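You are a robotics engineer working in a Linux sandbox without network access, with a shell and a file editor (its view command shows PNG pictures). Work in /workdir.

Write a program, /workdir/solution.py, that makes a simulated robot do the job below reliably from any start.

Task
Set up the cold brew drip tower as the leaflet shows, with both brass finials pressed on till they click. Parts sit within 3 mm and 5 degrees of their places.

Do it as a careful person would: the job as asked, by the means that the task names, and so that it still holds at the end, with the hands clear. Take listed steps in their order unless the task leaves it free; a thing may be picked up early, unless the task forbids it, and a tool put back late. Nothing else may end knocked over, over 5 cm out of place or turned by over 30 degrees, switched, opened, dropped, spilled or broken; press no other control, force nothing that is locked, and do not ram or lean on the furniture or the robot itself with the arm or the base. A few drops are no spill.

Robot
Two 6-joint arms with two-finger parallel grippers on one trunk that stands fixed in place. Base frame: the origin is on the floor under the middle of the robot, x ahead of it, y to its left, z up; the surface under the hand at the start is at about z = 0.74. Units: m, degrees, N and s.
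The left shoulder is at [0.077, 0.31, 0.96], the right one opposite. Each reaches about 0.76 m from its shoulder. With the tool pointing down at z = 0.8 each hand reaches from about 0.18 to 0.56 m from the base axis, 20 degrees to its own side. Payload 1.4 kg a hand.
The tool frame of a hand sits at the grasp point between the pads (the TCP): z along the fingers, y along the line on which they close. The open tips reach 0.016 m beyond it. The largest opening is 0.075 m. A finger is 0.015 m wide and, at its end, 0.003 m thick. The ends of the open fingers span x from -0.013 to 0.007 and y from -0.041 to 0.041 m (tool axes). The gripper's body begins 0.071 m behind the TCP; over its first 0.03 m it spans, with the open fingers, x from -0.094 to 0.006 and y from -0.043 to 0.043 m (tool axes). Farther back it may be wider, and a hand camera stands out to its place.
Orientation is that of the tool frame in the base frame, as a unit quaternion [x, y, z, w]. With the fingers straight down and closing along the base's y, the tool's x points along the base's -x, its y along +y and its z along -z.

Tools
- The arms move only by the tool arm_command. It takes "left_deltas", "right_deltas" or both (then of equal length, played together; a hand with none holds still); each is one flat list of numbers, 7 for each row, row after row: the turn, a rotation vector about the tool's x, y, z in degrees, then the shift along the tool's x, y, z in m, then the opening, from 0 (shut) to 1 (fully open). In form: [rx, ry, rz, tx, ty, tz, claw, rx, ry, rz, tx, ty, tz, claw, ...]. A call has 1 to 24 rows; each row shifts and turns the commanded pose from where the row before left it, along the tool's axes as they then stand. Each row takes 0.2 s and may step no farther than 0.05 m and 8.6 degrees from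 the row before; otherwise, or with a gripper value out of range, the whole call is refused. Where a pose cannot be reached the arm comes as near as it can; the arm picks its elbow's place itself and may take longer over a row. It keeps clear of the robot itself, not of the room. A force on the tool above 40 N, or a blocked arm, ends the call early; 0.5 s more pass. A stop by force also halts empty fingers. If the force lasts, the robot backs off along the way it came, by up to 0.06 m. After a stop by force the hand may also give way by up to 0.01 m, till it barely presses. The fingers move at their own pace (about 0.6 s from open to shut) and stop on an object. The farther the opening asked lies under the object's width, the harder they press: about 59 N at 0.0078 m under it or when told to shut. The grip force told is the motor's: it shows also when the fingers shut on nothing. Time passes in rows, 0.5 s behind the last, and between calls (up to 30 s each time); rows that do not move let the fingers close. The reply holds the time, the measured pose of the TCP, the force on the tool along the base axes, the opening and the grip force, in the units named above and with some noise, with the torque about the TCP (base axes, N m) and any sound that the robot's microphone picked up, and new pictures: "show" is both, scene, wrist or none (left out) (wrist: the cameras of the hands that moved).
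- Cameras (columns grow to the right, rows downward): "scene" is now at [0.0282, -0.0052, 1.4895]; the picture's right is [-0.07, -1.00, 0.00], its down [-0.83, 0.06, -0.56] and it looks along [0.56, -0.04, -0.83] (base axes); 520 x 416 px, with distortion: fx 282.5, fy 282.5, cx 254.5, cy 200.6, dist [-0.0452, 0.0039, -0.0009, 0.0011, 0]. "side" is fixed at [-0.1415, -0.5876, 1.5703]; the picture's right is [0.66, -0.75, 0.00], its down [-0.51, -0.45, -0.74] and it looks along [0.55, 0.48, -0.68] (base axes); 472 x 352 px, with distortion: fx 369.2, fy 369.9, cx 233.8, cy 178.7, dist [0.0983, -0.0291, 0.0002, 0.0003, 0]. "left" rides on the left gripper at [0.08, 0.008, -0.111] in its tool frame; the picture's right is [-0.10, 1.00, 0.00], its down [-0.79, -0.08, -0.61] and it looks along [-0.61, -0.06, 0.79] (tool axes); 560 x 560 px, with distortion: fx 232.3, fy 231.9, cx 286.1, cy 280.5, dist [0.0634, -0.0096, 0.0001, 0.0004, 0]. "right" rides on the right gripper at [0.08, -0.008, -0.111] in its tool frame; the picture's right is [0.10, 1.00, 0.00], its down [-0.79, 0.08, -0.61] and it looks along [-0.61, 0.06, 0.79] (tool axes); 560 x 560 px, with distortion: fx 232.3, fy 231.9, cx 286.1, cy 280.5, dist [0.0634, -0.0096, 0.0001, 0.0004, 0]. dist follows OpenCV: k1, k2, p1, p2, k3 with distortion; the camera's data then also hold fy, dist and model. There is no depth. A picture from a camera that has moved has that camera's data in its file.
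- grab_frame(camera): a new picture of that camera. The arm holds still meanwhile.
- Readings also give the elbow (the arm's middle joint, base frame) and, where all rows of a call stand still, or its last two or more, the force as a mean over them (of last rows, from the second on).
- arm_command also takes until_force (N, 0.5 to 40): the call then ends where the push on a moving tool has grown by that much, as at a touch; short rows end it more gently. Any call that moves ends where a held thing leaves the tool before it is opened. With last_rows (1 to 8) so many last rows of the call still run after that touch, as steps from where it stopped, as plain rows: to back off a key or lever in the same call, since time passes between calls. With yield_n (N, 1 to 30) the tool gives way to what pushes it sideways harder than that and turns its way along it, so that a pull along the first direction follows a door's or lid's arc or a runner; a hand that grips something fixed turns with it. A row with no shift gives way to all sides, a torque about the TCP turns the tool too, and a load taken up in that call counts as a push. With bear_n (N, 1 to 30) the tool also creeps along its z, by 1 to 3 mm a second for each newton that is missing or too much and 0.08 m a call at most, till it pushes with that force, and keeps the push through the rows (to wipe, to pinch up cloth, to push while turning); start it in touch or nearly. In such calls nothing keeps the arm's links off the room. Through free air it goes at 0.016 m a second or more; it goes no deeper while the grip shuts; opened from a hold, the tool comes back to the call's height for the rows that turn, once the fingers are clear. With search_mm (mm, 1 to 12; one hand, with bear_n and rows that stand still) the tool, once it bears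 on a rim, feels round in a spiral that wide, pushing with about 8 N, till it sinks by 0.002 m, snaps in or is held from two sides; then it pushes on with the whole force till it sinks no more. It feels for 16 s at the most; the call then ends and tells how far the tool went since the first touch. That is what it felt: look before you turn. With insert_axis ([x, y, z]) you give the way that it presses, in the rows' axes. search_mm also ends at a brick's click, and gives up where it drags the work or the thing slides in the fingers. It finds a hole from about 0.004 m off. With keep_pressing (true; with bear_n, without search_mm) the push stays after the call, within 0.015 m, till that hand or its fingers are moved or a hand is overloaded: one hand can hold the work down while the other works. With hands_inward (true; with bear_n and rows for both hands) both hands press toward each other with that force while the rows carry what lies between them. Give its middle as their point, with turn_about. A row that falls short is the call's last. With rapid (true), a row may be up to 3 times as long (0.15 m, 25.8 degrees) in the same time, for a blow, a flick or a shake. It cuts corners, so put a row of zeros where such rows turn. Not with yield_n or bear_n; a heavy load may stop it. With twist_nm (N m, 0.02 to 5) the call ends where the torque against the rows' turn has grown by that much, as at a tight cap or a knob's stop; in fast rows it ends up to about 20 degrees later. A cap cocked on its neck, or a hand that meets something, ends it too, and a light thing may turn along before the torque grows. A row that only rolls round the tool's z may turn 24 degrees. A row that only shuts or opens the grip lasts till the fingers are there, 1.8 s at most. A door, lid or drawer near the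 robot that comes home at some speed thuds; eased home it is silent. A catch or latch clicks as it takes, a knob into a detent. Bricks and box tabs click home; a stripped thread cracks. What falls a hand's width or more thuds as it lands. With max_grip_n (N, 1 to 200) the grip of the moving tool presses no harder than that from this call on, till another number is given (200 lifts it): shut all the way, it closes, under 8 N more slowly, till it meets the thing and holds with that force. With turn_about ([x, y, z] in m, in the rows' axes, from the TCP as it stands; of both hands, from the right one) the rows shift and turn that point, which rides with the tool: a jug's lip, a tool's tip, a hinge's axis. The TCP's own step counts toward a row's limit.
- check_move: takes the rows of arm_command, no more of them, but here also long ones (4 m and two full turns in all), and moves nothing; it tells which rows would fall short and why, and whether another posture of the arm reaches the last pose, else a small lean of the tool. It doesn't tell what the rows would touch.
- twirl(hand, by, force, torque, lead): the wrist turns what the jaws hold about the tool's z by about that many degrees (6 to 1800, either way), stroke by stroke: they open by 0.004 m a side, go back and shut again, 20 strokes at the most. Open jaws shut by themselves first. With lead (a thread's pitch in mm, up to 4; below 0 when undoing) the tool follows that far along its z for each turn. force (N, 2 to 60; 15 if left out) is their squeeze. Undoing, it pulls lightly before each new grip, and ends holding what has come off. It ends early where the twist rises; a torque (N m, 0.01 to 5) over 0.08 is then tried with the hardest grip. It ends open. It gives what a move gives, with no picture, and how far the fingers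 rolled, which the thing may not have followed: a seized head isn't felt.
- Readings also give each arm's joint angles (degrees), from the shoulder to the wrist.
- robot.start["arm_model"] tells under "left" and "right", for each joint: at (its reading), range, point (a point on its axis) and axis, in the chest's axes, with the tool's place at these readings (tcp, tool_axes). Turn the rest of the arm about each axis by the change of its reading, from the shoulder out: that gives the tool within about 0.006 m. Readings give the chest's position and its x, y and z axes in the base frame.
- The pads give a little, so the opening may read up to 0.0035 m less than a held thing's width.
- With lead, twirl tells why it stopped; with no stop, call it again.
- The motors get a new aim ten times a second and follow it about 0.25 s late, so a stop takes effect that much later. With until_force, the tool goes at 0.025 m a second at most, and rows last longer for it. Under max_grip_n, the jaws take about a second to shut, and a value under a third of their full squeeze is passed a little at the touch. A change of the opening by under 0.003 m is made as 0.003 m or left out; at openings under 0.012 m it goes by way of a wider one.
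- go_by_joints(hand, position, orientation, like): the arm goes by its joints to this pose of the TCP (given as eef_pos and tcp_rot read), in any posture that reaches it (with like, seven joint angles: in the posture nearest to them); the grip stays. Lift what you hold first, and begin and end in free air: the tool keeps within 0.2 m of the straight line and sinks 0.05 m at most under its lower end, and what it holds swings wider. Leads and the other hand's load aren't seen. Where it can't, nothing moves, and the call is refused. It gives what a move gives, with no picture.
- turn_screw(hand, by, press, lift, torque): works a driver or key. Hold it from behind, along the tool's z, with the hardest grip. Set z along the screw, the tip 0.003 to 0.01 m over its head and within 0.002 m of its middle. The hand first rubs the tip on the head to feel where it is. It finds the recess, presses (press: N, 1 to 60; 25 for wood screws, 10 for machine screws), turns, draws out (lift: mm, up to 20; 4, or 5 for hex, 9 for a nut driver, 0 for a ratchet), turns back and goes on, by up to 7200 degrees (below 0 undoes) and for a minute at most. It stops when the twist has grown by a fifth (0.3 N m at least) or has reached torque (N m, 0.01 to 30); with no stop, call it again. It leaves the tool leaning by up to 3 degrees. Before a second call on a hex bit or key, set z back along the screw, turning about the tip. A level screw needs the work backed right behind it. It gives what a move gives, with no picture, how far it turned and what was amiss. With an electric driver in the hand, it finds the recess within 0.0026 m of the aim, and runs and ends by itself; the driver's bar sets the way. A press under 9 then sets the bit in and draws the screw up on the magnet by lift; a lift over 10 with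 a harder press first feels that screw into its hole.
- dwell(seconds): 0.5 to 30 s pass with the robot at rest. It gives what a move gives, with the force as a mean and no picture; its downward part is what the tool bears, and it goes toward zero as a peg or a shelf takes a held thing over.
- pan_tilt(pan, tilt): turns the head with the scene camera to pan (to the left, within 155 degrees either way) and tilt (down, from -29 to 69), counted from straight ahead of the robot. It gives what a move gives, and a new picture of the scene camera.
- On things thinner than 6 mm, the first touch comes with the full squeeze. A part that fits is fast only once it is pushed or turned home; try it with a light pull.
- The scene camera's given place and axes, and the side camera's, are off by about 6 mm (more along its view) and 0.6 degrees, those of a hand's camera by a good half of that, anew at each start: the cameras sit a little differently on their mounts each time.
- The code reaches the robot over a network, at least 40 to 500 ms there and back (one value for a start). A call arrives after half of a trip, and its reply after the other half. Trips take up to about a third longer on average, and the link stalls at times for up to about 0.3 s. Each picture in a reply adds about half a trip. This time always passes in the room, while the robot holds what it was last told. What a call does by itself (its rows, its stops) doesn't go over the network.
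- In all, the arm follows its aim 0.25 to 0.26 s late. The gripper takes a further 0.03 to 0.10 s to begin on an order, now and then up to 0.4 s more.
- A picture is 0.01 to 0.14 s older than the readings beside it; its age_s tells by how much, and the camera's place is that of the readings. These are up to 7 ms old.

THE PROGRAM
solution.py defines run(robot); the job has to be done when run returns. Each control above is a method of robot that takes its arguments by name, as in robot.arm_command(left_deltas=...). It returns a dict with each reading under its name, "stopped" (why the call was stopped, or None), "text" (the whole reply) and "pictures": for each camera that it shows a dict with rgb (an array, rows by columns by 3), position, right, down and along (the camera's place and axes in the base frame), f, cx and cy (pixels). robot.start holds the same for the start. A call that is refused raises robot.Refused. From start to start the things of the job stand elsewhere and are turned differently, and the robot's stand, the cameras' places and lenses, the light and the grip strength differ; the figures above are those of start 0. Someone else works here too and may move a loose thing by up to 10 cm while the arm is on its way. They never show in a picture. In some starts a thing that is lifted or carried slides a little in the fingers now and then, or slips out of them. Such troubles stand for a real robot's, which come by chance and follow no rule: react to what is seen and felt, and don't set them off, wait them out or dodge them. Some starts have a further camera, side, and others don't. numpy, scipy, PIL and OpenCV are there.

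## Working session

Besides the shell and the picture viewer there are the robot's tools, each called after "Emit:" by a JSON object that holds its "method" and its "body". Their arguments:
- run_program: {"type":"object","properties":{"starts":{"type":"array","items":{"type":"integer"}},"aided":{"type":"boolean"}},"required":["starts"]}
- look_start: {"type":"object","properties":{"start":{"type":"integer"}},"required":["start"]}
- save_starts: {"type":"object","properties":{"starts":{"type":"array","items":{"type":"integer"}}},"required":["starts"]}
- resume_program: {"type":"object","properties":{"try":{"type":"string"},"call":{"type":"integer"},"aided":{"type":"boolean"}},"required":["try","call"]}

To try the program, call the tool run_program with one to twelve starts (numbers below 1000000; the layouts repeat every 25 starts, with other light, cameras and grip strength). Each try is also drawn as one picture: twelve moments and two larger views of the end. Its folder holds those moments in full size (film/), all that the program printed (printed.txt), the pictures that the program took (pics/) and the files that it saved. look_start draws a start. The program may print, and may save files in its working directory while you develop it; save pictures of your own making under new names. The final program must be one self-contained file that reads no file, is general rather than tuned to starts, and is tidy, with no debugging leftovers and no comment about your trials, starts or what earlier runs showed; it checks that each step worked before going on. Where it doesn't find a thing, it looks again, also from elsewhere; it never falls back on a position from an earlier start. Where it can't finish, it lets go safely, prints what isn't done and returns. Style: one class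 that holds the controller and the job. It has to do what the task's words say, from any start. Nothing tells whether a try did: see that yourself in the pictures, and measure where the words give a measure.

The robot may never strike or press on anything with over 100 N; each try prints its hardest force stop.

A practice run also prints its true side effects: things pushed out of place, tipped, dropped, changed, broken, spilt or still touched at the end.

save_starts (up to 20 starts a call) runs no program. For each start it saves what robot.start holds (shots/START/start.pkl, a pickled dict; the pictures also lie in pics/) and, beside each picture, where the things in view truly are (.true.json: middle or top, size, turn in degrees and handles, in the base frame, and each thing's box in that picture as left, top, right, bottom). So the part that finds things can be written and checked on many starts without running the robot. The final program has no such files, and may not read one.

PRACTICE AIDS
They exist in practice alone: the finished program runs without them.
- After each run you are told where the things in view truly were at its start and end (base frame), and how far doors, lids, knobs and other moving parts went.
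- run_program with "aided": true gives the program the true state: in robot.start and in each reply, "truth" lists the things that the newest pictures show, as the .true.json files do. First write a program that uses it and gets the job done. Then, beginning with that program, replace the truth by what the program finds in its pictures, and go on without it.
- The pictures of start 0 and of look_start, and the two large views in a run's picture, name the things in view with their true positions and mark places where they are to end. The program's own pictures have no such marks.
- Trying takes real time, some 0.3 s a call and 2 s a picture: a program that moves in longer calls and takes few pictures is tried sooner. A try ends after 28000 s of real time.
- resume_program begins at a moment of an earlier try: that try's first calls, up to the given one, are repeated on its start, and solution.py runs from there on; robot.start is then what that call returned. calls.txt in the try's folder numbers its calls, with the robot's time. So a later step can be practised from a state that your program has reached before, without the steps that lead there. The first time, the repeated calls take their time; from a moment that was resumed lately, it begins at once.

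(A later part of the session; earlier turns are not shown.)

```bash
cd /workdir; sed -n 1,400p dev/job.py
```

```text
class DripTower:
    """Finds the parts, and stacks them in the leaflet's order. A step that goes wrong raises RuntimeError; the
    table is then looked over again, and the job goes on from what is found."""

    def __init__(self, robot):
        self.robot = robot
        self.state = robot.start
        self.things = {}
        self.parts = []
        self.lost = []
        self.tried = []
        self.head = None
        self.heard = ""
        self.arms = {}
        for hand in HANDS:
            tool = node(hand, self.reading(hand))
            picture = robot.start["pictures"][hand]
            camera = node(hand + " camera", inv(tool.local) @ camera_pose(picture), tool)
            self.arms[hand] = SimpleNamespace(tool=tool, camera=camera, claw=1.0, held=None, misses=0, lessons=[],
                                              model=None, last=None, parked=False)
            self.find_mount(hand, picture)
            for y in (-0.15, 0.15):
                T = pose([0.42, 0.2 * side_of(hand) + y, 0.88], tool_axes(0, 0.3))
                self.learn(hand, T, np.zeros(6), spread(6, 6, 4, 4) ** 2)

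    # ------------------------------------------------------------ where the hands truly are

    def reading(self, hand):
        return pose(self.state[hand + "_eef_pos"], Rotation.from_quat(self.state[hand + "_tcp_rot"]).as_matrix())

    def opening(self, hand):
        return self.state[hand + "_opening"]

    def find_mount(self, hand, picture):
        """Finds how the camera sits on the hand from the outline of the open fingers."""
        arm = self.arms[hand]
        fingers = [node(f"finger {side}", pose([0, side * self.opening(hand) / 2, 0]), arm.tool,
                        make_shape(wire=FINGER_OUTLINE * [1, side, 1])) for side in (-1, 1)]
        return locate([make_view(picture, arm.camera)], fingers, arm.camera, spread(3.5, 3.5, 0.2, 0.2)).mean

    def learn(self, hand, reading, error, doubt):
        """Adds a seen error of the reading to the arm's error model, a Gaussian process."""
        arm = self.arms[hand]
        arm.lessons = arm.lessons[-39:] + [(reading, error_terms(hand, reading), error, doubt + CHANCE_ERROR)]
        readings, terms, errors, doubts = zip(*arm.lessons)
        readings, terms = np.array(readings), np.vstack(terms)
        K = terms @ terms.T + np.kron([likeness(readings, other) for other in readings], LOCAL_ERROR)
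        for k, doubt in enumerate(doubts):
            K[6 * k:6 * k + 6, 6 * k:6 * k + 6] += doubt
        back = np.linalg.inv(K)
        arm.model = SimpleNamespace(readings=readings, terms=terms, back=back, weights=back @ np.concatenate(errors))

    def expected_error(self, hand, reading):
        """The error of a reading, as a twist in the tool frame, and its covariance."""
        model = self.arms[hand].model
        terms = error_terms(hand, reading)
        link = terms @ model.terms.T + np.kron(likeness(model.readings, reading), LOCAL_ERROR)
        return link @ model.weights, terms @ terms.T + LOCAL_ERROR + CHANCE_ERROR - link @ model.back @ link.T

    def error_at(self, hand, reading):
        """The expected error, with what the newest picture showed beyond it."""
        error, last = self.expected_error(hand, reading)[0], self.arms[hand].last
        return exp6(error if last is None else error + likeness(reading, last[0]) ** 2 * last[1])

    def reading_for(self, hand, true):
        reading = true
        for _ in range(2):
            reading = true @ inv(self.error_at(hand, reading))
        return reading

    def tool(self, hand):
        return self.arms[hand].tool.local

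    # ------------------------------------------------------------ moving

    def row(self, hand, here, there):
        twist = log6(inv(here) @ there)
        return [*twist[3:] / DEG, *twist[:3], self.arms[hand].claw]

    def command(self, hand, rows, **options):
        self.state = self.robot.arm_command(**{hand + "_deltas": np.ravel(rows).tolist()}, **options)
        self.heard += self.state["text"].lower()
        arm = self.arms[hand]
        arm.tool.local = self.reading(hand) @ self.error_at(hand, self.reading(hand))
        return self.state["stopped"]

    def move(self, hand, targets, step=0.03, settle=False, **options):
        """Goes through true tool poses. With settle, the last millimetres always come from above and from the
        same side, which takes up the play of the joints."""
        arm = self.arms[hand]
        arm.parked = False
        goals = [self.reading_for(hand, T) for T in targets]
        legs = [(goal, step) for goal in goals]
        if settle:
            aside = shifted(goals[-1], 0.005 * posture(hand, goals[-1]).across * side_of(hand) + 0.006 * UP)
            legs[-1:] = [(aside, step), (aside, step), (goals[-1], 0.002)]
        rows, here = [], self.reading(hand)
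        for goal, pace in legs:
            way = log6(inv(here) @ goal)
            n = int(np.ceil(max(np.linalg.norm(way[:3]) / pace, np.linalg.norm(way[3:]) / (6 * DEG), 1)))
            shares = np.r_[0.4, np.ones(n - 1), 0.45, 0.15] if n > 1 and pace > 0.01 else np.ones(n)
            start = here
            for share in np.cumsum(shares) / shares.sum():
                there = start @ exp6(way * share)
                rows.append(self.row(hand, here, there))
                here = there
        if settle:
            rows.append([0] * 6 + [arm.claw])
        for first in range(0, len(rows), 24):
            stopped = self.command(hand, rows[first:first + 24], **options)
            if stopped and "until_force" in options:
                return
            if stopped:
                raise RuntimeError(f"the {hand} arm was stopped: {stopped}")

    def set_fingers(self, hand, opening, **options):
        arm = self.arms[hand]
        arm.claw = min(opening / 0.075, 1.0)
        self.command(hand, [[0] * 6 + [arm.claw]] * 2, **options)

    def let_go(self, hand):
        """Eases the grip before opening, lest the springy pads flick the part."""
        arm = self.arms[hand]
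        self.set_fingers(hand, 0, max_grip_n=6)
        self.set_fingers(hand, self.opening(hand) + 0.004)
        self.set_fingers(hand, HANDLING[arm.held.kind].gap)
        attach(arm.held, None)
        arm.held = None

    def gaps(self, points, but=None):
        """How far points are from the table, the walls and the known things but one."""
        middle = world(self.things["base"])[1, 3] if self.things else 0
        gaps = np.minimum(points[..., 2] - TABLE, WALLS - abs(points[..., 1] - middle))
        for thing in self.things.values():
            if thing is not but:
                local = apply(inv(world(thing)), points)
                near = np.linalg.norm(local - thing.shape.centre, axis=-1) < thing.shape.radius + 0.07
                if near.any():
                    gaps[near] = np.minimum(gaps[near], distance_to(thing.shape, local[near]))
        return gaps

    def surface(self, start, direction, but=None):
        """Where a ray first meets something."""
        points = start + np.arange(0, 1.3, 0.001)[:, None] * direction / np.linalg.norm(direction)
        return points[np.argmax(self.gaps(points, but) < 0.0005)]

    def clearance(self, hand, poses, opening, part=None, carried=None):
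        """How near the arm and the fingers come to anything but a part, at each of the tool poses. If that part
        is carried (its pose in the tool frame), it counts with the fingers."""
        fingers, body = gripper_balls(opening)
        balls = np.vstack([body, fingers])
        if carried is not None:
            skin = apply(carried, part.shape.skin)
            balls = np.vstack([balls, np.c_[skin, np.zeros(len(skin))]])
        poses = np.asarray(poses)
        points = balls[:, :3] @ poses[:, :3, :3].transpose(0, 2, 1) + poses[:, None, :3, 3]
        gaps = np.minimum(self.gaps(points, part), distance_to_stand(points) + 0.01) - balls[:, 3]
        elbow, bend = posture(hand, poses).points[2:4]
        forearm = self.gaps(bend + np.linspace(0, 0.6, 5)[:, None, None] * (elbow - bend), part).min(0) - 0.04
        return np.minimum(gaps[:, :len(body)].min(1), forearm), gaps[:, len(body):].min(1)

    def room(self, hand, poses):
        """The least room to a limit of the arm over true tool poses."""
        poses = np.asarray(poses)
        half = (len(poses) + 1) // 2
        return min(posture(hand, some @ inv(self.error_at(hand, end))).room.min()
                   for some, end in ((poses[:half], poses[0]), (poses[-half:], poses[-1])))

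    def route(self, hand, start, goal, opening, part=None, carried=None):
        """The first way from one tool pose to another that stays clear of everything, and its spare clearance."""
        best, room = (None, -1.0), min(DEG, self.room(hand, [start]) - DEG)
        for corners in ways(hand, start, goal):
            path = np.array([T for a, b in zip(corners, corners[1:]) for T in waypoints(a, b)])
            if self.room(hand, path) < room:
                continue
            gaps = np.minimum(*self.clearance(hand, path, opening, part, carried))
            wanted = np.minimum(0.025, np.minimum(*[
                min(gaps[end], 0.012) - 0.002 + 0.25 * np.linalg.norm(path[:, :2, 3] - path[end, :2, 3], axis=1)
                for end in (0, -1)]))
            spare = np.min(gaps - wanted)
            if spare > best[1]:
                best = [b for a, b in zip(corners, corners[1:]) if not np.allclose(a, b, atol=1e-4)] or [goal], spare
            if spare > 0:
                break
        return best

    def travel(self, hand, goal, settle=True):
        arm = self.arms[hand]
        opening = max(self.opening(hand), arm.claw * 0.075)
        way, spare = self.route(hand, self.tool(hand), goal, opening, arm.held, arm.held and arm.held.local)
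        if spare < -0.012:
            raise RuntimeError(f"no clear way for the {hand} hand")
        self.move(hand, way, 0.025 if arm.held else 0.04, settle)

    def raised(self, hand, T, height):
        """A tool pose lifted straight up toward a height over the table, as far as the arm can."""
        lifts = np.arange(0, max(TABLE + height - T[2, 3], 0) + 0.005, 0.01)
        return next((P for P in (shifted(T, lift * UP) for lift in lifts[::-1]) if self.room(hand, [P]) > 3 * DEG), T)

    def above(self, hand, kind, grip):
        """Where a hand first stops on its way to a grip: higher than any loose part."""
        return self.raised(hand, waiting(kind, grip), 0.16)

    def park(self, hand):
        arm = self.arms[hand]
        if not arm.parked:
            self.travel(hand, parking(hand), settle=False)
            arm.parked = True

    def make_way_for(self, hand):
        self.park(HANDS[hand == HANDS[0]])

    # ------------------------------------------------------------ looking

    def survey(self):
        """Finds the base and the trays with their parts, from the head and then with both hands."""
        for hand in HANDS:
            self.move(hand, [self.raised(hand, self.tool(hand), 0.26)])
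            self.park(hand)
        for pan, tilt in ((0, 55), (-12, 50), (12, 60)):
            picture = self.robot.pan_tilt(pan=pan, tilt=tilt)["pictures"]["scene"]
            head = make_view(picture, node("head", camera_pose(picture)))
            supports = {name: node(name, pose([0.46, y, TABLE]), None, SHAPES[name], kind=name, home=None)
                        for name, y in (("base", 0), ("frame tray", 0.25), ("glass tray", -0.25))}
            parts = [node(f"{kind} {k}", place, supports[tray], SHAPES[kind], kind=kind, home=place, step=None,
                          doubt=spread(0.7, 0.1, 0.1, 0.3)) for k, (kind, tray, place) in enumerate(KIT)]
            things = [*supports.values(), *parts]
            if min(locate([head], [t for t in things if name in lineage(t)], support, spread(90, 0, 0, 9),
                          tries=12000, keep=5).mean for name, support in supports.items()) > 0.3:
                break
        else:
            raise RuntimeError("the base and the trays are not to be found")
        fit([head], things, [(head.camera, spread(6, 9, 0.6, 0.6), head.camera.local)]
            + [(t, spread(20, 0, 0, 3), t.local) for t in supports.values()])
        for part in parts:
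            part.reviewed = world(part)
        self.head, self.parts, self.things = head, parts, {thing.name: thing for thing in things}
        self.measure(list(supports.values()))

    def measure(self, supports):
        """Takes a closer look with both hands at supports that only the head has found."""
        for support in supports:
            support.doubt = spread(4, 0, 0, 1)
        for hand in HANDS:
            spot = apply(world(self.things["base"]), [0, 0.11 * side_of(hand), 0.03])
            self.make_way_for(hand)
            for option in self.viewpoints(spot, [hand])[:3]:
                self.travel(hand, option.pose)
                if self.look(hand, search=True).good:
                    break
        for support in supports:
            support.doubt = spread(1, 0, 0, 0.3)

    def viewpoints(self, spot, hands):
        """Tool poses, high over the table, from which a hand's camera has a free sight of a spot."""
        found = []
        for hand, pitch, aside, distance in product(hands, range(-10, 51, 10), range(-60, 61, 20), (0.27, 0.32, 0.38)):
            arm = self.arms[hand]
            R = tool_axes(bearing(hand, spot) + aside * DEG, pitch * DEG)
            sight = R @ [-0.26, 0, 0.966]
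            T = pose(spot - distance * sight - R @ arm.camera.local[:3, 3], R)
            if T[2, 3] < TABLE + 0.16 or posture(hand, T).room < 0 or self.room(hand, [T]) < 4 * DEG \
                    or min(self.clearance(hand, [T], 0.075, arm.held, arm.held and arm.held.local)) < 0.025:
                continue
            hidden = self.gaps(spot + 0.01 * UP - np.arange(0.04, distance, 0.005)[:, None] * sight, arm.held).min() < 0
            cost = (aside / 60) ** 2 + ((pitch - 15) / 30) ** 2 + (distance - 0.27) * 15 + 4 * hidden + 4 * bool(arm.held)
            found.append(SimpleNamespace(hand=hand, pose=T, sight=sight, cost=cost))
        return sorted(found, key=lambda option: option.cost)

    def hand_view(self, hand):
        reply = self.robot.grab_frame(camera=hand)
        self.heard += reply["text"].lower()
        view = make_view(reply["pictures"][hand], self.arms[hand].camera)
        mask_own_gripper(view, self.opening(hand))
        return view

    def look(self, hand, search=False, settled=True, unsure=None, ignore=(), leeway=None):
        """Takes a picture with a hand, and fits the hand, what it holds and all things to it. The unsure thing
        gets more leeway this time; those under ignore only hide others."""
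        arm = self.arms[hand]
        view = self.hand_view(hand)
        reading = self.reading(hand)
        blockers = list(self.things.values())
        things = [t for t in blockers if t.name not in ignore]
        standing = [t for t in things if t is not arm.held]
        doubt = self.expected_error(hand, reading)[1]
        if leeway is None:
            leeway = np.linalg.cholesky(doubt + spread(1.2, 1.2, 0.2, 0.2) ** 2)
        before = [(n, n.local) for n in things + [arm.tool]]
        loose = [(t, t.doubt * (3 if t is unsure else 1), t.local if t.home is None else t.home) for t in things]
        loose.append((arm.tool, 1.5 * leeway, arm.tool.local))
        best = None
        for reach in (leeway, leeway + spread(3, 3, 0.7, 0.7)):
            for n, local in before:
                n.local = local
            if search or best is not None or np.sqrt(np.diag(doubt)[:3].sum()) > 0.002:
                locate([view], standing, arm.tool, reach, blockers, tries=4000 if search or best else 1000, keep=3)
            result = fit([view], things, loose, blockers)
            result.scene = mean_match(result, standing)
            result.poses = [n.local for n, _ in before]
            if best is None or result.scene > best.scene:
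                best = result
            if best.scene > 0.65:
                break
        best.view, best.good = view, best.scene > 0.5
        for (n, local), fitted in zip(before, best.poses):
            n.local = fitted if best.good and (n is arm.tool or self.shows(best, n)) else local
        if best.good:
            error = log6(inv(reading) @ arm.tool.local)
            if settled:
                self.learn(hand, reading, error, 9 * best.doubt[hand])
            arm.last = reading, error - self.expected_error(hand, reading)[0]
        return best

    def shows(self, seen, thing):
        return seen.count[thing.name] >= 6 and seen.match[thing.name] > 0.42

    def check(self, seen, part=None):
        """Makes sure that a picture shows a part, and nothing that is plainly out of place."""
        if not seen.good:
            raise RuntimeError("the table does not look as it did")
        missing = [t for t in self.things.values() if not self.shows(seen, t) and (
            t is part and seen.count[t.name] >= 6 or seen.count[t.name] >= 40 and seen.match[t.name] < 0.25)]
        for thing in missing:
            self.lose(thing)
        if missing:
            raise RuntimeError(f"the {missing[0].kind} is not where it should be")

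    # ------------------------------------------------------------ finding again what has moved

    def lose(self, thing):
        if thing.kind in HANDLING and thing.name in self.things and not self.holder(thing):
            self.lost.append(self.things.pop(thing.name))

    def holder(self, part):
        return next((hand for hand in HANDS if self.arms[hand].held is part), None)

    def review(self):
        """Compares a new picture of the head with its last one, and finds again whatever has left its place."""
        for hand in HANDS:
            self.park(hand)
        now = make_view(self.robot.grab_frame(camera="scene")["pictures"]["scene"], self.head.camera)
        moved = [t for t in self.gone(now) if t.kind not in HANDLING]
        for support in moved:
            group = [t for t in self.things.values() if support.name in lineage(t)]
            locate([now], group, support, spread(50, 0, 0, 12), tries=12000, keep=5)
        for thing in self.gone(now, moved):
            self.lose(thing)
        if moved:
            self.measure(moved)
        if self.lost:
            now.changed = changes(self.head, now)
            for hand in HANDS:
                balls = apply(inv(now.camera.local) @ parking(hand), np.vstack(gripper_balls(0.09))[:, :3])
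                cv2.fillConvexPoly(now.changed, cv2.convexHull(pixels(now, balls).round().astype(np.int32)), 0)
            spots = [self.surface(now.camera.local[:3, 3], ray) for ray in rays_through(now, now.changed)]
            for part in sorted(self.lost, key=lambda part: -part.shape.radius):
                self.find(part, now, [spot for spot in spots if 0.22 < spot[0] < 0.8 and abs(spot[1]) < 0.6])
        self.head = now
        for part in self.parts:
            part.reviewed = world(part)

    def gone(self, now, followed=()):
        """The things whose edges showed in the head's last picture and no longer do."""
        things = [t for t in self.things.values() if not self.holder(t)]
        camera = [(now.camera, spread(1, 1, 0.1, 0.1), now.camera.local)]
        was, still = [fit([view], things, camera, scales=(2, 1.3, 0.9), spacing=1.5) for view in (self.head, now)]
        for thing in things:
            if any(support.name in lineage(thing) for support in followed):
                was.match[thing.name] = 0.5
        return [t for t in things if still.count[t.name] >= 6 and was.match[t.name] > 0.3
                and still.match[t.name] < 0.6 * was.match[t.name]]

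    def inspect(self, spot):
        """Two hand pictures of a spot from different sides, with the edges of the known things blanked out."""
        options, views = self.viewpoints(spot, HANDS), []
        while options and len(views) < 2:
            best = min(options, key=lambda option: option.cost)
            self.make_way_for(best.hand)
            self.travel(best.hand, best.pose)
            seen = self.look(best.hand, search=True)
            seen.view.camera = node(f"view {len(views)}", world(seen.view.camera))
            blank_edges(seen.view, seen.groups)
            views.append(seen.view)
            for option in options:
                option.cost += 12 * max(1 - np.linalg.norm(option.sight - best.sight) / 0.8, 0)
        return views

    def find(self, part, head, spots):
        """Searches for a part where it was, at the spots where the head's picture has changed, and then all
        around."""
        centre = apply(world(part), part.shape.centre)
        likely = [self.surface(centre, -UP)] + sorted(spots, key=lambda spot: np.linalg.norm((spot - centre)[:2]))
        steps = sorted(product(np.arange(-3, 4) * 0.05, repeat=2), key=np.linalg.norm)
        around = [self.surface(centre + [x, y, 0.3], -UP) for x, y in steps]
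        seats = [world(self.seat(step)) for step in self.open_steps() if step.kind == part.kind]
        near = [(T, spread(3, 3, 3, 2)) for T in [world(part), part.reviewed] + seats] \
            + [(T, spread(6, 10, 9, 8)) for T in seats]
```

```bash
cd /workdir; sed -n 400,840p dev/job.py
```

```text
            + [(T, spread(6, 10, 9, 8)) for T in seats]
        blockers, best = list(self.things.values()), SimpleNamespace(worth=0)

        def credit(T):
            """A part can't have come to a place at which the head sees no change."""
            probe = node("probe", T, None, part.shape)
            uv = np.vstack([s.uv for s in edge_samples(head, [probe], blockers + [probe], 1.5)] + [np.zeros((0, 2))])
            if len(uv) < 6 or np.linalg.norm((T - part.reviewed)[:3, 3]) < 0.008:
                return 1
            column, row = uv.round().astype(int).T
            return min(0.6 + cv2.dilate(head.changed, np.ones((3, 3), np.uint8))[row, column].mean(), 1)

        for left, enough in ((likely, 0.58), (around, 0.45)):
            while left and best.worth < enough:
                group = [spot for spot in left if np.linalg.norm(spot - left[0]) < 0.1]
                left = [spot for spot in left if np.linalg.norm(spot - left[0]) >= 0.1]
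                views = self.inspect(np.mean(group, 0) + 0.015 * UP)
                floors = [self.surface(spot + 0.005 * UP, -UP) for spot in group]
                for found in search(views, part.shape, near + lying_about(part.kind, floors), blockers):
                    found.worth *= credit(found.local)
                    best = max(best, found, key=lambda result: result.worth)
        if best.worth < 0.38:
            raise RuntimeError(f"the {part.kind} is not to be found")
        self.admit(part, best)

    def admit(self, part, found):
        """Enters a found part. If a seat or a level stance explains the pictures as well, that is where it is."""
        T, centre = found.local, apply(found.local, part.shape.centre)
        plain = [(self.seat(step), spread(0.5, 0.1, 0.1, 0.3)) for step in self.open_steps()
                 if step.kind == part.kind and (step is part.step or part.kind != "finial")]
        for stance in stances(part.kind):
            heading = heading_of(T) if abs(stance[2, 2]) > 0.99 else np.arctan2(T[1, 2], T[0, 2])
            P = resting(part.kind, stance, centre, heading)
            P = shifted(P, centre - apply(P, part.shape.centre))
            drops = np.arange(0.01, -0.01, -0.0005)[:, None] * UP
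            touches = self.gaps(apply(P, part.shape.skin) + drops[:, None]).min(1) < 0
            plain.append((node("stance", shifted(P, drops[touches.argmax()]), step=None), spread(3, 0.3, 0.2, 3)))
        part.parent, part.step, part.home = None, None, None
        part.local, part.doubt = T, spread(1.2, 1.2, 1.2, 0.3)
        for place, leeway in plain:
            P = world(place)
            if np.linalg.norm(apply(P, part.shape.centre) - centre) < 0.006 and askew(P, T) < 15 * DEG:
                result = try_pose(found.views, part.shape, P, leeway, list(self.things.values()))
                if result.worth > found.worth - 0.04 and not place.step:
                    part.local, part.doubt = result.local, level(part.shape, P, spread(1.2, 0.4, 0.2, 1))
                    break
                if result.worth > found.worth - 0.04 and np.linalg.norm((result.local - P)[:3, 3]) < 0.0025:
                    self.settle(part, place)
                    break
        self.lost.remove(part)
        self.things[part.name] = part

    # ------------------------------------------------------------ planning

    def placed(self, step):
        return next((part for part in self.parts if part.step is step and part.name in self.things), None)

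    def open_steps(self):
        """The steps that are not done, and whose seats are there."""
        return [step for step in STEPS if not self.placed(step) and all(self.placed(STEPS[k]) for k in step.on)]

    def loose_parts(self):
        return [part for part in self.parts if part.step is None and part.name in self.things and not self.holder(part)]

    def seat(self, step):
        """Where a part's foot belongs: on the pegs or in the opening of the parts below it, as they truly stand."""
        base = self.things["base"]
        local = pose([0, step.y, step.z])
        tops = [apply(self.placed(STEPS[k]).local, [0, 0, step.z + step.depth - STEPS[k].z]) for k in step.on]
        if tops:
            local[:2, 3] = np.mean(tops, 0)[:2]
        if len(tops) == 2:
            line = (tops[1] - tops[0]) * np.sign(STEPS[step.on[1]].y)
            local = local @ spun(np.arctan2(-line[0], line[1]))
        return node("seat", local, base, step=step, depth=step.depth, cost=0)

    def in_the_way(self, kind, place):
        """The loose parts that lie where a part of that kind is to go."""
        return [part for part in self.loose_parts()
                if distance_to(SHAPES[kind], apply(inv(world(place)) @ world(part), part.shape.skin)).min() < 0.002]

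    def rests(self, part):
        """Places to set a part down on: a free one of its kind in the tray, or flat spots with its foot toward
        the robot."""
        depth = next(step.depth for step in STEPS if step.kind == part.kind)
        homes = [node("rest", place, self.things[tray], step=None, depth=depth, cost=0)
                 for kind, tray, place in KIT if kind == part.kind]
        found = [home for home in homes if all(other is part for other in self.in_the_way(part.kind, home))
                 and np.linalg.norm((world(home) - world(part))[:3]) > 0.01]
        flat = [T for T in stances(part.kind) if part.kind == "plate" or abs(T[2, 2]) < 0.2][-1:]
        base = world(self.things["base"])
        floors = [self.surface(apply(base, [x, y, 0.4]), -UP, part)
                  for x, y in product(np.arange(-0.15, 0.1, 0.04), np.arange(-0.44, 0.45, 0.04))]
        floors.sort(key=lambda floor: np.linalg.norm(floor - world(part)[:3, 3]) + np.linalg.norm(floor - base[:3, 3]))
        for stance, heading in product(flat, (0, -45, 45, -90, 90)):
            free = []
            for floor in floors:
                T = resting(part.kind, stance, floor, heading * DEG)
                outline = (apply(T, part.shape.skin[::2]) - floor) * [1, 1, 0]
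                outline *= 1 + 0.015 / np.linalg.norm(outline, axis=1).clip(0.005)[:, None]
                footprint = floor + 0.005 * UP + np.linspace(0, 1, 8)[:, None, None] * outline
                if len(free) < 4 and floor[2] < TABLE + 0.006 and self.gaps(footprint, part).min() > 0.003:
                    free.append(node("rest", T, step=None, depth=0, cost=12 + abs(heading) / 10 + len(free)))
            found += free
        return sorted(found, key=lambda place: place.cost)

    def ease(self, hand, part, T, grip, rise):
        """The spin about its own axis at which a hand holds a part at T most at ease, and the cost of that."""
        angles = (0, np.pi) if part.kind == "plate" else np.arctan2(T[2, 1], T[2, 0]) + np.arange(36) * 10 * DEG
        spins = np.array([spun(angle) for angle in angles])
        poses = T @ spins @ grip
        arm = posture(hand, poses)
        strain = (arm.twist / DEG / 25) ** 2 + (poses[:, 2, 1] / 0.15) ** 2
        best = None, 100.0
        for k in np.argsort(strain):
            if strain[k] >= best[1] or arm.room[k] < -10 * DEG:
                continue
            way = [poses[k], waiting(part.kind, poses[k]), shifted(poses[k], rise * UP)]
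            room = self.room(hand, way) / DEG
            if room < 1.5:
                continue
            near, close = [gaps.min() / MM for gaps in self.clearance(hand, way, HANDLING[part.kind].gap, part)]
            cost = strain[k] + (max(12 - room, 0) / 4) ** 2 + (max(22 - near, 0) / 6) ** 2 \
                + (max(12 - close, 0) / 5) ** 2
            if near > 3 and close > -1 and cost < best[1]:
                best = spins[k], cost
        return best

    def choose(self, hand, part, grip, places):
        """The place that suits a grip best, the part's spin there, and the cost."""
        best = None, None, np.inf
        for place in places:
            if place.cost < best[2]:
                spin, cost = self.ease(hand, part, world(place), grip, place.depth + HANDLING[part.kind].hover)
                if spin is not None and cost + place.cost < best[2]:
                    best = place, spin, cost + place.cost
        return best

    def best_plan(self, parts, places):
        """The best part, hand and grip to get to one of the places, if there is any."""
        plans = []
        for part in parts:
            how, T = HANDLING[part.kind], world(part)
            aside = apply(inv(world(self.things["base"])), T[:3, 3])[1]
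            fallen = tilt_of(T) > 10 * DEG
            nearer = (max(world(other)[0, 3] for other in parts) - T[0, 3]) * (part.kind == "plate")
            for grip, hand in product(grips(part.kind), HANDS):
                cost = grip.cost + 5 * (aside * side_of(hand) < -0.08) + 30 * nearer - 20 * fallen + sum(
                    8 * np.exp(-((grip.pitch - pitch) / (8 * DEG)) ** 2) for used, pitch in self.tried if used == hand)
                if plans and cost > min(plan.cost for plan in plans) + 4:
                    continue
                spin, taking = self.ease(hand, part, T, grip.pose, 0.05)
                if spin is None:
                    continue
                place, turned, putting = self.choose(hand, part, grip.pose, places)
                if place is not None:
                    start, goal = shifted(T @ spin @ grip.pose, how.rise * UP), world(place) @ turned @ grip.pose
                    plans.append(SimpleNamespace(
                        part=part, hand=hand, grip=grip, spin=spin, cost=cost + taking + putting,
                        trip=(start, shifted(goal, (place.depth + how.hover) * UP), how.width, part, inv(grip.pose))))
        best = None
        for plan in sorted(plans, key=lambda plan: plan.cost)[:12]:
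            if best is None or plan.cost < best.cost:
                how = HANDLING[plan.part.kind]
                above = self.above(plan.hand, plan.part.kind, shifted(plan.trip[0], -how.rise * UP))
                spare = min(self.route(plan.hand, *plan.trip)[1], self.route(plan.hand, parking(plan.hand), above, how.gap)[1])
                plan.cost += (max(-spare / MM, 0) / 3) ** 2
                if spare > -0.012 and (best is None or plan.cost < best.cost):
                    best = plan
        return best

    def plan(self, step):
        """What to take next for a step: a part for it, or else one that has to be laid better or moved away."""
        seat, loose = self.seat(step), self.loose_parts()
        first = self.in_the_way(step.kind, seat) or [part for part in loose if part.kind == step.kind]
        if not first:
            raise RuntimeError(f"there is no {step.kind}")
        plan = self.best_plan([part for part in first if part.kind == step.kind], [seat])
        loose.sort(key=lambda part: np.linalg.norm((world(part) - world(first[0]))[:3, 3]))
        for part in loose[:4]:
            plan = plan or self.best_plan([part], self.rests(part))
        if plan is None:
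            raise RuntimeError(f"no hand can bring the {step.kind} to its place")
        return plan

    # ------------------------------------------------------------ the job

    def grip_leeway(self, hand, slide, deep, swing):
        """How the held part may shift in the fingers: across and along the camera's sight (mm), and about their
        closing line (degrees)."""
        arm = self.arms[hand]
        sight = (apply(arm.held.local, arm.held.shape.centre) - arm.camera.local[:3, 3]) * [1, 0, 1]
        sight /= np.linalg.norm(sight)
        in_tool = np.diag([0, 0, 0, 0.5 * DEG, swing * DEG, 0.5 * DEG])
        in_tool[:3, :3] = np.c_[slide * np.cross([0, 1, 0], sight), [0, 0.4, 0], deep * sight] * MM
        if arm.held.kind == "plate":
            in_tool += np.diag([0, 0.5 * MM, 0, 1.5 * DEG, 0, 1.5 * DEG])
        return adjoint(inv(arm.held.local)) @ in_tool

    def watch(self, hand, **options):
        """Looks with a hand that holds a part, and follows the part if it has slid in the fingers."""
        part = self.arms[hand].held
        if self.opening(hand) < 0.004:
            raise RuntimeError(f"the {part.kind} has left the fingers")
        seen = self.look(hand, **options)
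        for leeway, share in (((6, 4, 10), 0.85), ((12, 8, 25), 0.7)):
            if seen.match[part.name] < share * part.match:
                kept = part.local
                found = locate([seen.view], [part], part, self.grip_leeway(hand, *leeway), list(self.things.values()))
                if found.mean > seen.match[part.name] + 0.08:
                    part.home = part.local
                    seen = self.look(hand, **options)
                else:
                    part.local = kept
        part.match = max(seen.match[part.name], 0.6)
        return seen

    def take(self, plan):
        """Comes to a part in stages, making sure at each that it is still there, grips it and lifts it."""
        hand, part, how = plan.hand, plan.part, HANDLING[plan.part.kind]
        arm = self.arms[hand]
        self.tried.append((hand, plan.grip.pitch))
        part.local, part.home, part.doubt = part.local @ plan.spin, None, adjoint(inv(plan.spin)) @ part.doubt

        def grip():
            return world(part) @ plan.grip.pose

        arm.claw = min(how.gap / 0.075, 1.0)
        self.make_way_for(hand)
        self.travel(hand, self.above(hand, part.kind, grip()))
        self.check(self.look(hand), part)
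        self.travel(hand, waiting(part.kind, grip()))
        self.check(self.look(hand, unsure=part), part)
        near = between(grip(), waiting(part.kind, grip()), 0.5 if part.kind == "plate" else 0.25)
        self.move(hand, [near], 0.015, settle=True)
        self.check(self.look(hand), part)
        for _ in range(3):
            self.move(hand, [grip()], 0.004)
            if np.linalg.norm((grip() - self.tool(hand))[:3, 3]) < 0.002:
                break
        if np.linalg.norm((grip() - self.tool(hand))[:3, 3]) > 0.004:
            raise RuntimeError(f"the hand does not get to the {part.kind}")
        self.set_fingers(hand, 0, max_grip_n=200)
        attach(part, arm.tool)
        arm.held, arm.misses = part, 0
        if abs(self.opening(hand) + 0.001 - how.width) > 0.003:
            self.let_go(hand)
            self.lose(part)
            raise RuntimeError(f"the {part.kind} is not between the fingers")
        if part.kind != "plate":
            part.local[1, 3] -= apply(part.local, plan.grip.point)[1]
        part.home, part.match, part.doubt = part.local, 0.7, self.grip_leeway(hand, 2, 0.7, 1.5)
        self.move(hand, [shifted(self.tool(hand), how.rise * UP)], 0.008)
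        self.watch(hand, settled=False)
        part.home, part.doubt = part.local, self.grip_leeway(hand, 1, 0.15, 1)

    def put(self, hand, place, spin):
        """Lines the held part up over its place by sight, lowers it, and lets go once it is seen to be down."""
        arm = self.arms[hand]
        part, how, depth = arm.held, HANDLING[arm.held.kind], place.depth
        pressed = part.kind == "finial" and place.step is not None

        def over(height):
            return shifted(world(place) @ spin, height * UP) @ inv(part.local)

        def offset(**options):
            """How far the part is to the side of its place, and how high over it."""
            seen = self.watch(hand, **options)
            if place.step and not (seen.good and self.shows(seen, part)):
                raise RuntimeError(f"the {part.kind} is not seen over its seat")
            off = (world(part) - world(place))[:3, 3]
            return np.hypot(*off[:2]), off[2]

        def eased(height, share):
            """The pose at a height that makes good only a share of the sideways error, lest it overshoots."""
            goal = over(height)
            T = between(self.tool(hand), goal, share)
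            return shifted(T, ((goal @ part.local)[2, 3] - (T @ part.local)[2, 3]) * UP)

        def line_up():
            for share in (1.0, 0.7, 0.7, 0.7):
                if place.step:
                    place.local = self.seat(place.step).local
                self.move(hand, [eased(depth + 0.005, share)], 0.008, settle=True)
                aside, height = offset()
                if aside < (0.0008 if depth else 0.004) and askew(world(part), world(place)) < 1.2 * DEG:
                    break
            return height

        def lower(height):
            """Goes down in short steps; returns whether the part got to its place."""
            floor, lag = 0.0025 * pressed, 0.0
            while height > floor + 0.002 and lag < 0.004:
                goal = max(min(height, depth + 0.002) - 0.006 + np.clip(lag, 0, 0.003), floor + 0.0008)
                self.move(hand, [eased(goal, 0.5)], 0.003, until_force=15)
                aside, height = offset(settled=False)
                lag = max(0.6 * lag + height - goal, 0) + 0.0005 * (goal < floor + 0.001)
                if aside > 0.004:
                    break
            return height < floor + 0.0035

        arm.misses += 1
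        self.travel(hand, over(how.hover + depth))
        self.check(self.watch(hand))
        sunk = depth + 0.005 - (world(part) - world(place))[2, 3]
        if sunk > 0:
            self.move(hand, [shifted(self.tool(hand), sunk * UP)], 0.008)
        if self.room(hand, [over(0), over(depth)]) < 0 or min(self.clearance(hand, [over(0)], how.width, part)) < -0.002:
            raise RuntimeError(f"the {part.kind} has slid too far in the fingers")
        for _ in range(6):
            if lower(line_up()):
                break
            self.move(hand, [eased(depth + 0.008, 0.5)], 0.004)
            offset(settled=False)
        else:
            raise RuntimeError(f"the {part.kind} does not go down onto its place")
        if pressed and not any(self.press(hand, part, world(place)) for _ in range(3)):
            raise RuntimeError("the finial does not click")
        self.let_go(hand)
        self.settle(part, place)
        self.move(hand, [waiting(part.kind, self.tool(hand))], 0.01)
        self.check(self.look(hand, settled=False), part)

    def settle(self, part, place):
        """Notes that a part now stands at a place."""
        step = place.step
        local = pose([0, step.y, step.z]) if step else place.local
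        part.parent, part.step, part.local, part.home = place.parent, step, local, local if place.depth else None
        part.doubt = spread(HANDLING[part.kind].play, 0.15, 0.15, 0.3) if place.depth else spread(2, 2, 2, 0.3)

    def press(self, hand, part, seat):
        """Pushes a held finial straight down, harder step by step, and returns whether it snapped. The arm is
        soft, so each joint is aimed ahead by what it will give; the camera keeps the pillar from being pushed
        aside."""
        arm = self.arms[hand]
        swaying = [other.name for other in self.parts if other.step and other.step.z > 0.14]
        gap = seat[:3, 3] - world(part)[:3, 3]
        true, aim, last = shifted(self.tool(hand), gap), self.reading(hand), arm.last
        rest, drift = shifted(aim, gap), np.zeros(3)

        def push(force):
            nonlocal aim
            goal = leaning(hand, true, -force * UP) @ inv(true) @ shifted(rest, -drift)
            path = [between(aim, goal, share) for share in (0, 0.25, 0.5, 0.75, 1, 1, 1)]
            aim = goal
            return self.command(hand, [self.row(hand, a, b) for a, b in zip(path, path[1:])])

        def snapped():
            return "snap" in self.heard or "click" in self.heard

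        self.heard = ""
        for force in range(6, 35, 4):
            if push(force):
                aim = self.reading(hand)
                break
            if snapped():
                break
            arm.tool.local = true
            self.look(hand, settled=False, ignore=swaying, leeway=spread(1.5, 0.7, 0.8, 0.8))
            aside = np.r_[(world(part) - seat)[:2, 3], 0]
            if np.linalg.norm(aside) > 0.006:
                break
            drift += 0.6 * aside
        drift /= 2
        push(force / 2)
        drift[:] = 0
        arm.last = last
        push(0)
        if not snapped():
            self.watch(hand, settled=False)
        return snapped()

    def advance(self, step):
        """Moves one part: to the step's seat if it can, else to where it can be taken better."""
        if not any(arm.held for arm in self.arms.values()):
            self.take(self.plan(step))
        hand = next(hand for hand in HANDS if self.arms[hand].held)
        arm, seat, place = self.arms[hand], self.seat(step), None
        if arm.held.kind == step.kind and arm.misses < 2 and not self.in_the_way(step.kind, seat):
            place, spin, _ = self.choose(hand, arm.held, inv(arm.held.local), [seat])
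        if place is None:
            place, spin, _ = self.choose(hand, arm.held, inv(arm.held.local), self.rests(arm.held))
        if place is None:
            raise RuntimeError(f"there is no place to set the {arm.held.kind} down")
        self.make_way_for(hand)
        self.put(hand, place, spin)
        if place.step:
            self.tried = []

    def withdraw(self):
        """After trouble: notes a part that has left the fingers, and lifts the hands straight up."""
        for hand, arm in self.arms.items():
            if arm.held and self.opening(hand) < 0.004:
                part, arm.held = arm.held, None
                attach(part, None)
                self.lose(part)
            if not arm.parked:
                T = self.tool(hand)
                self.move(hand, [self.raised(hand, T, max(T[2, 3] - TABLE + 0.04, 0.18))], 0.01)

    def give_up(self):
        """Sets down what is still held, as gently as it can, and moves the hands clear."""
        for hand, arm in self.arms.items():
            if arm.held:
                floor = self.surface(world(arm.held)[:3, 3], -UP, arm.held)
                height = apply(world(arm.held), arm.held.shape.skin)[:, 2].min() - floor[2]
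                self.move(hand, [shifted(self.tool(hand), -height * UP)], 0.005, until_force=12)
                self.let_go(hand)
        self.withdraw()
        for hand in HANDS:
            self.park(hand)

    def build(self):
        troubles = 0
        for _ in range(3 * len(STEPS)):
            try:
                if troubles:
                    self.withdraw()
                if self.things:
                    self.review()
                else:
                    self.survey()
                    continue
                if not self.open_steps():
                    return
                self.advance(self.open_steps()[0])
                troubles = 0
            except (RuntimeError, self.robot.Refused) as trouble:
                print("Trouble:", trouble)
                troubles += 1
                if troubles > 5:
                    break
        print("Not done:", ", ".join(step.kind for step in STEPS if not self.placed(step)))
        self.give_up()


def run(robot):
    DripTower(robot).build()
```

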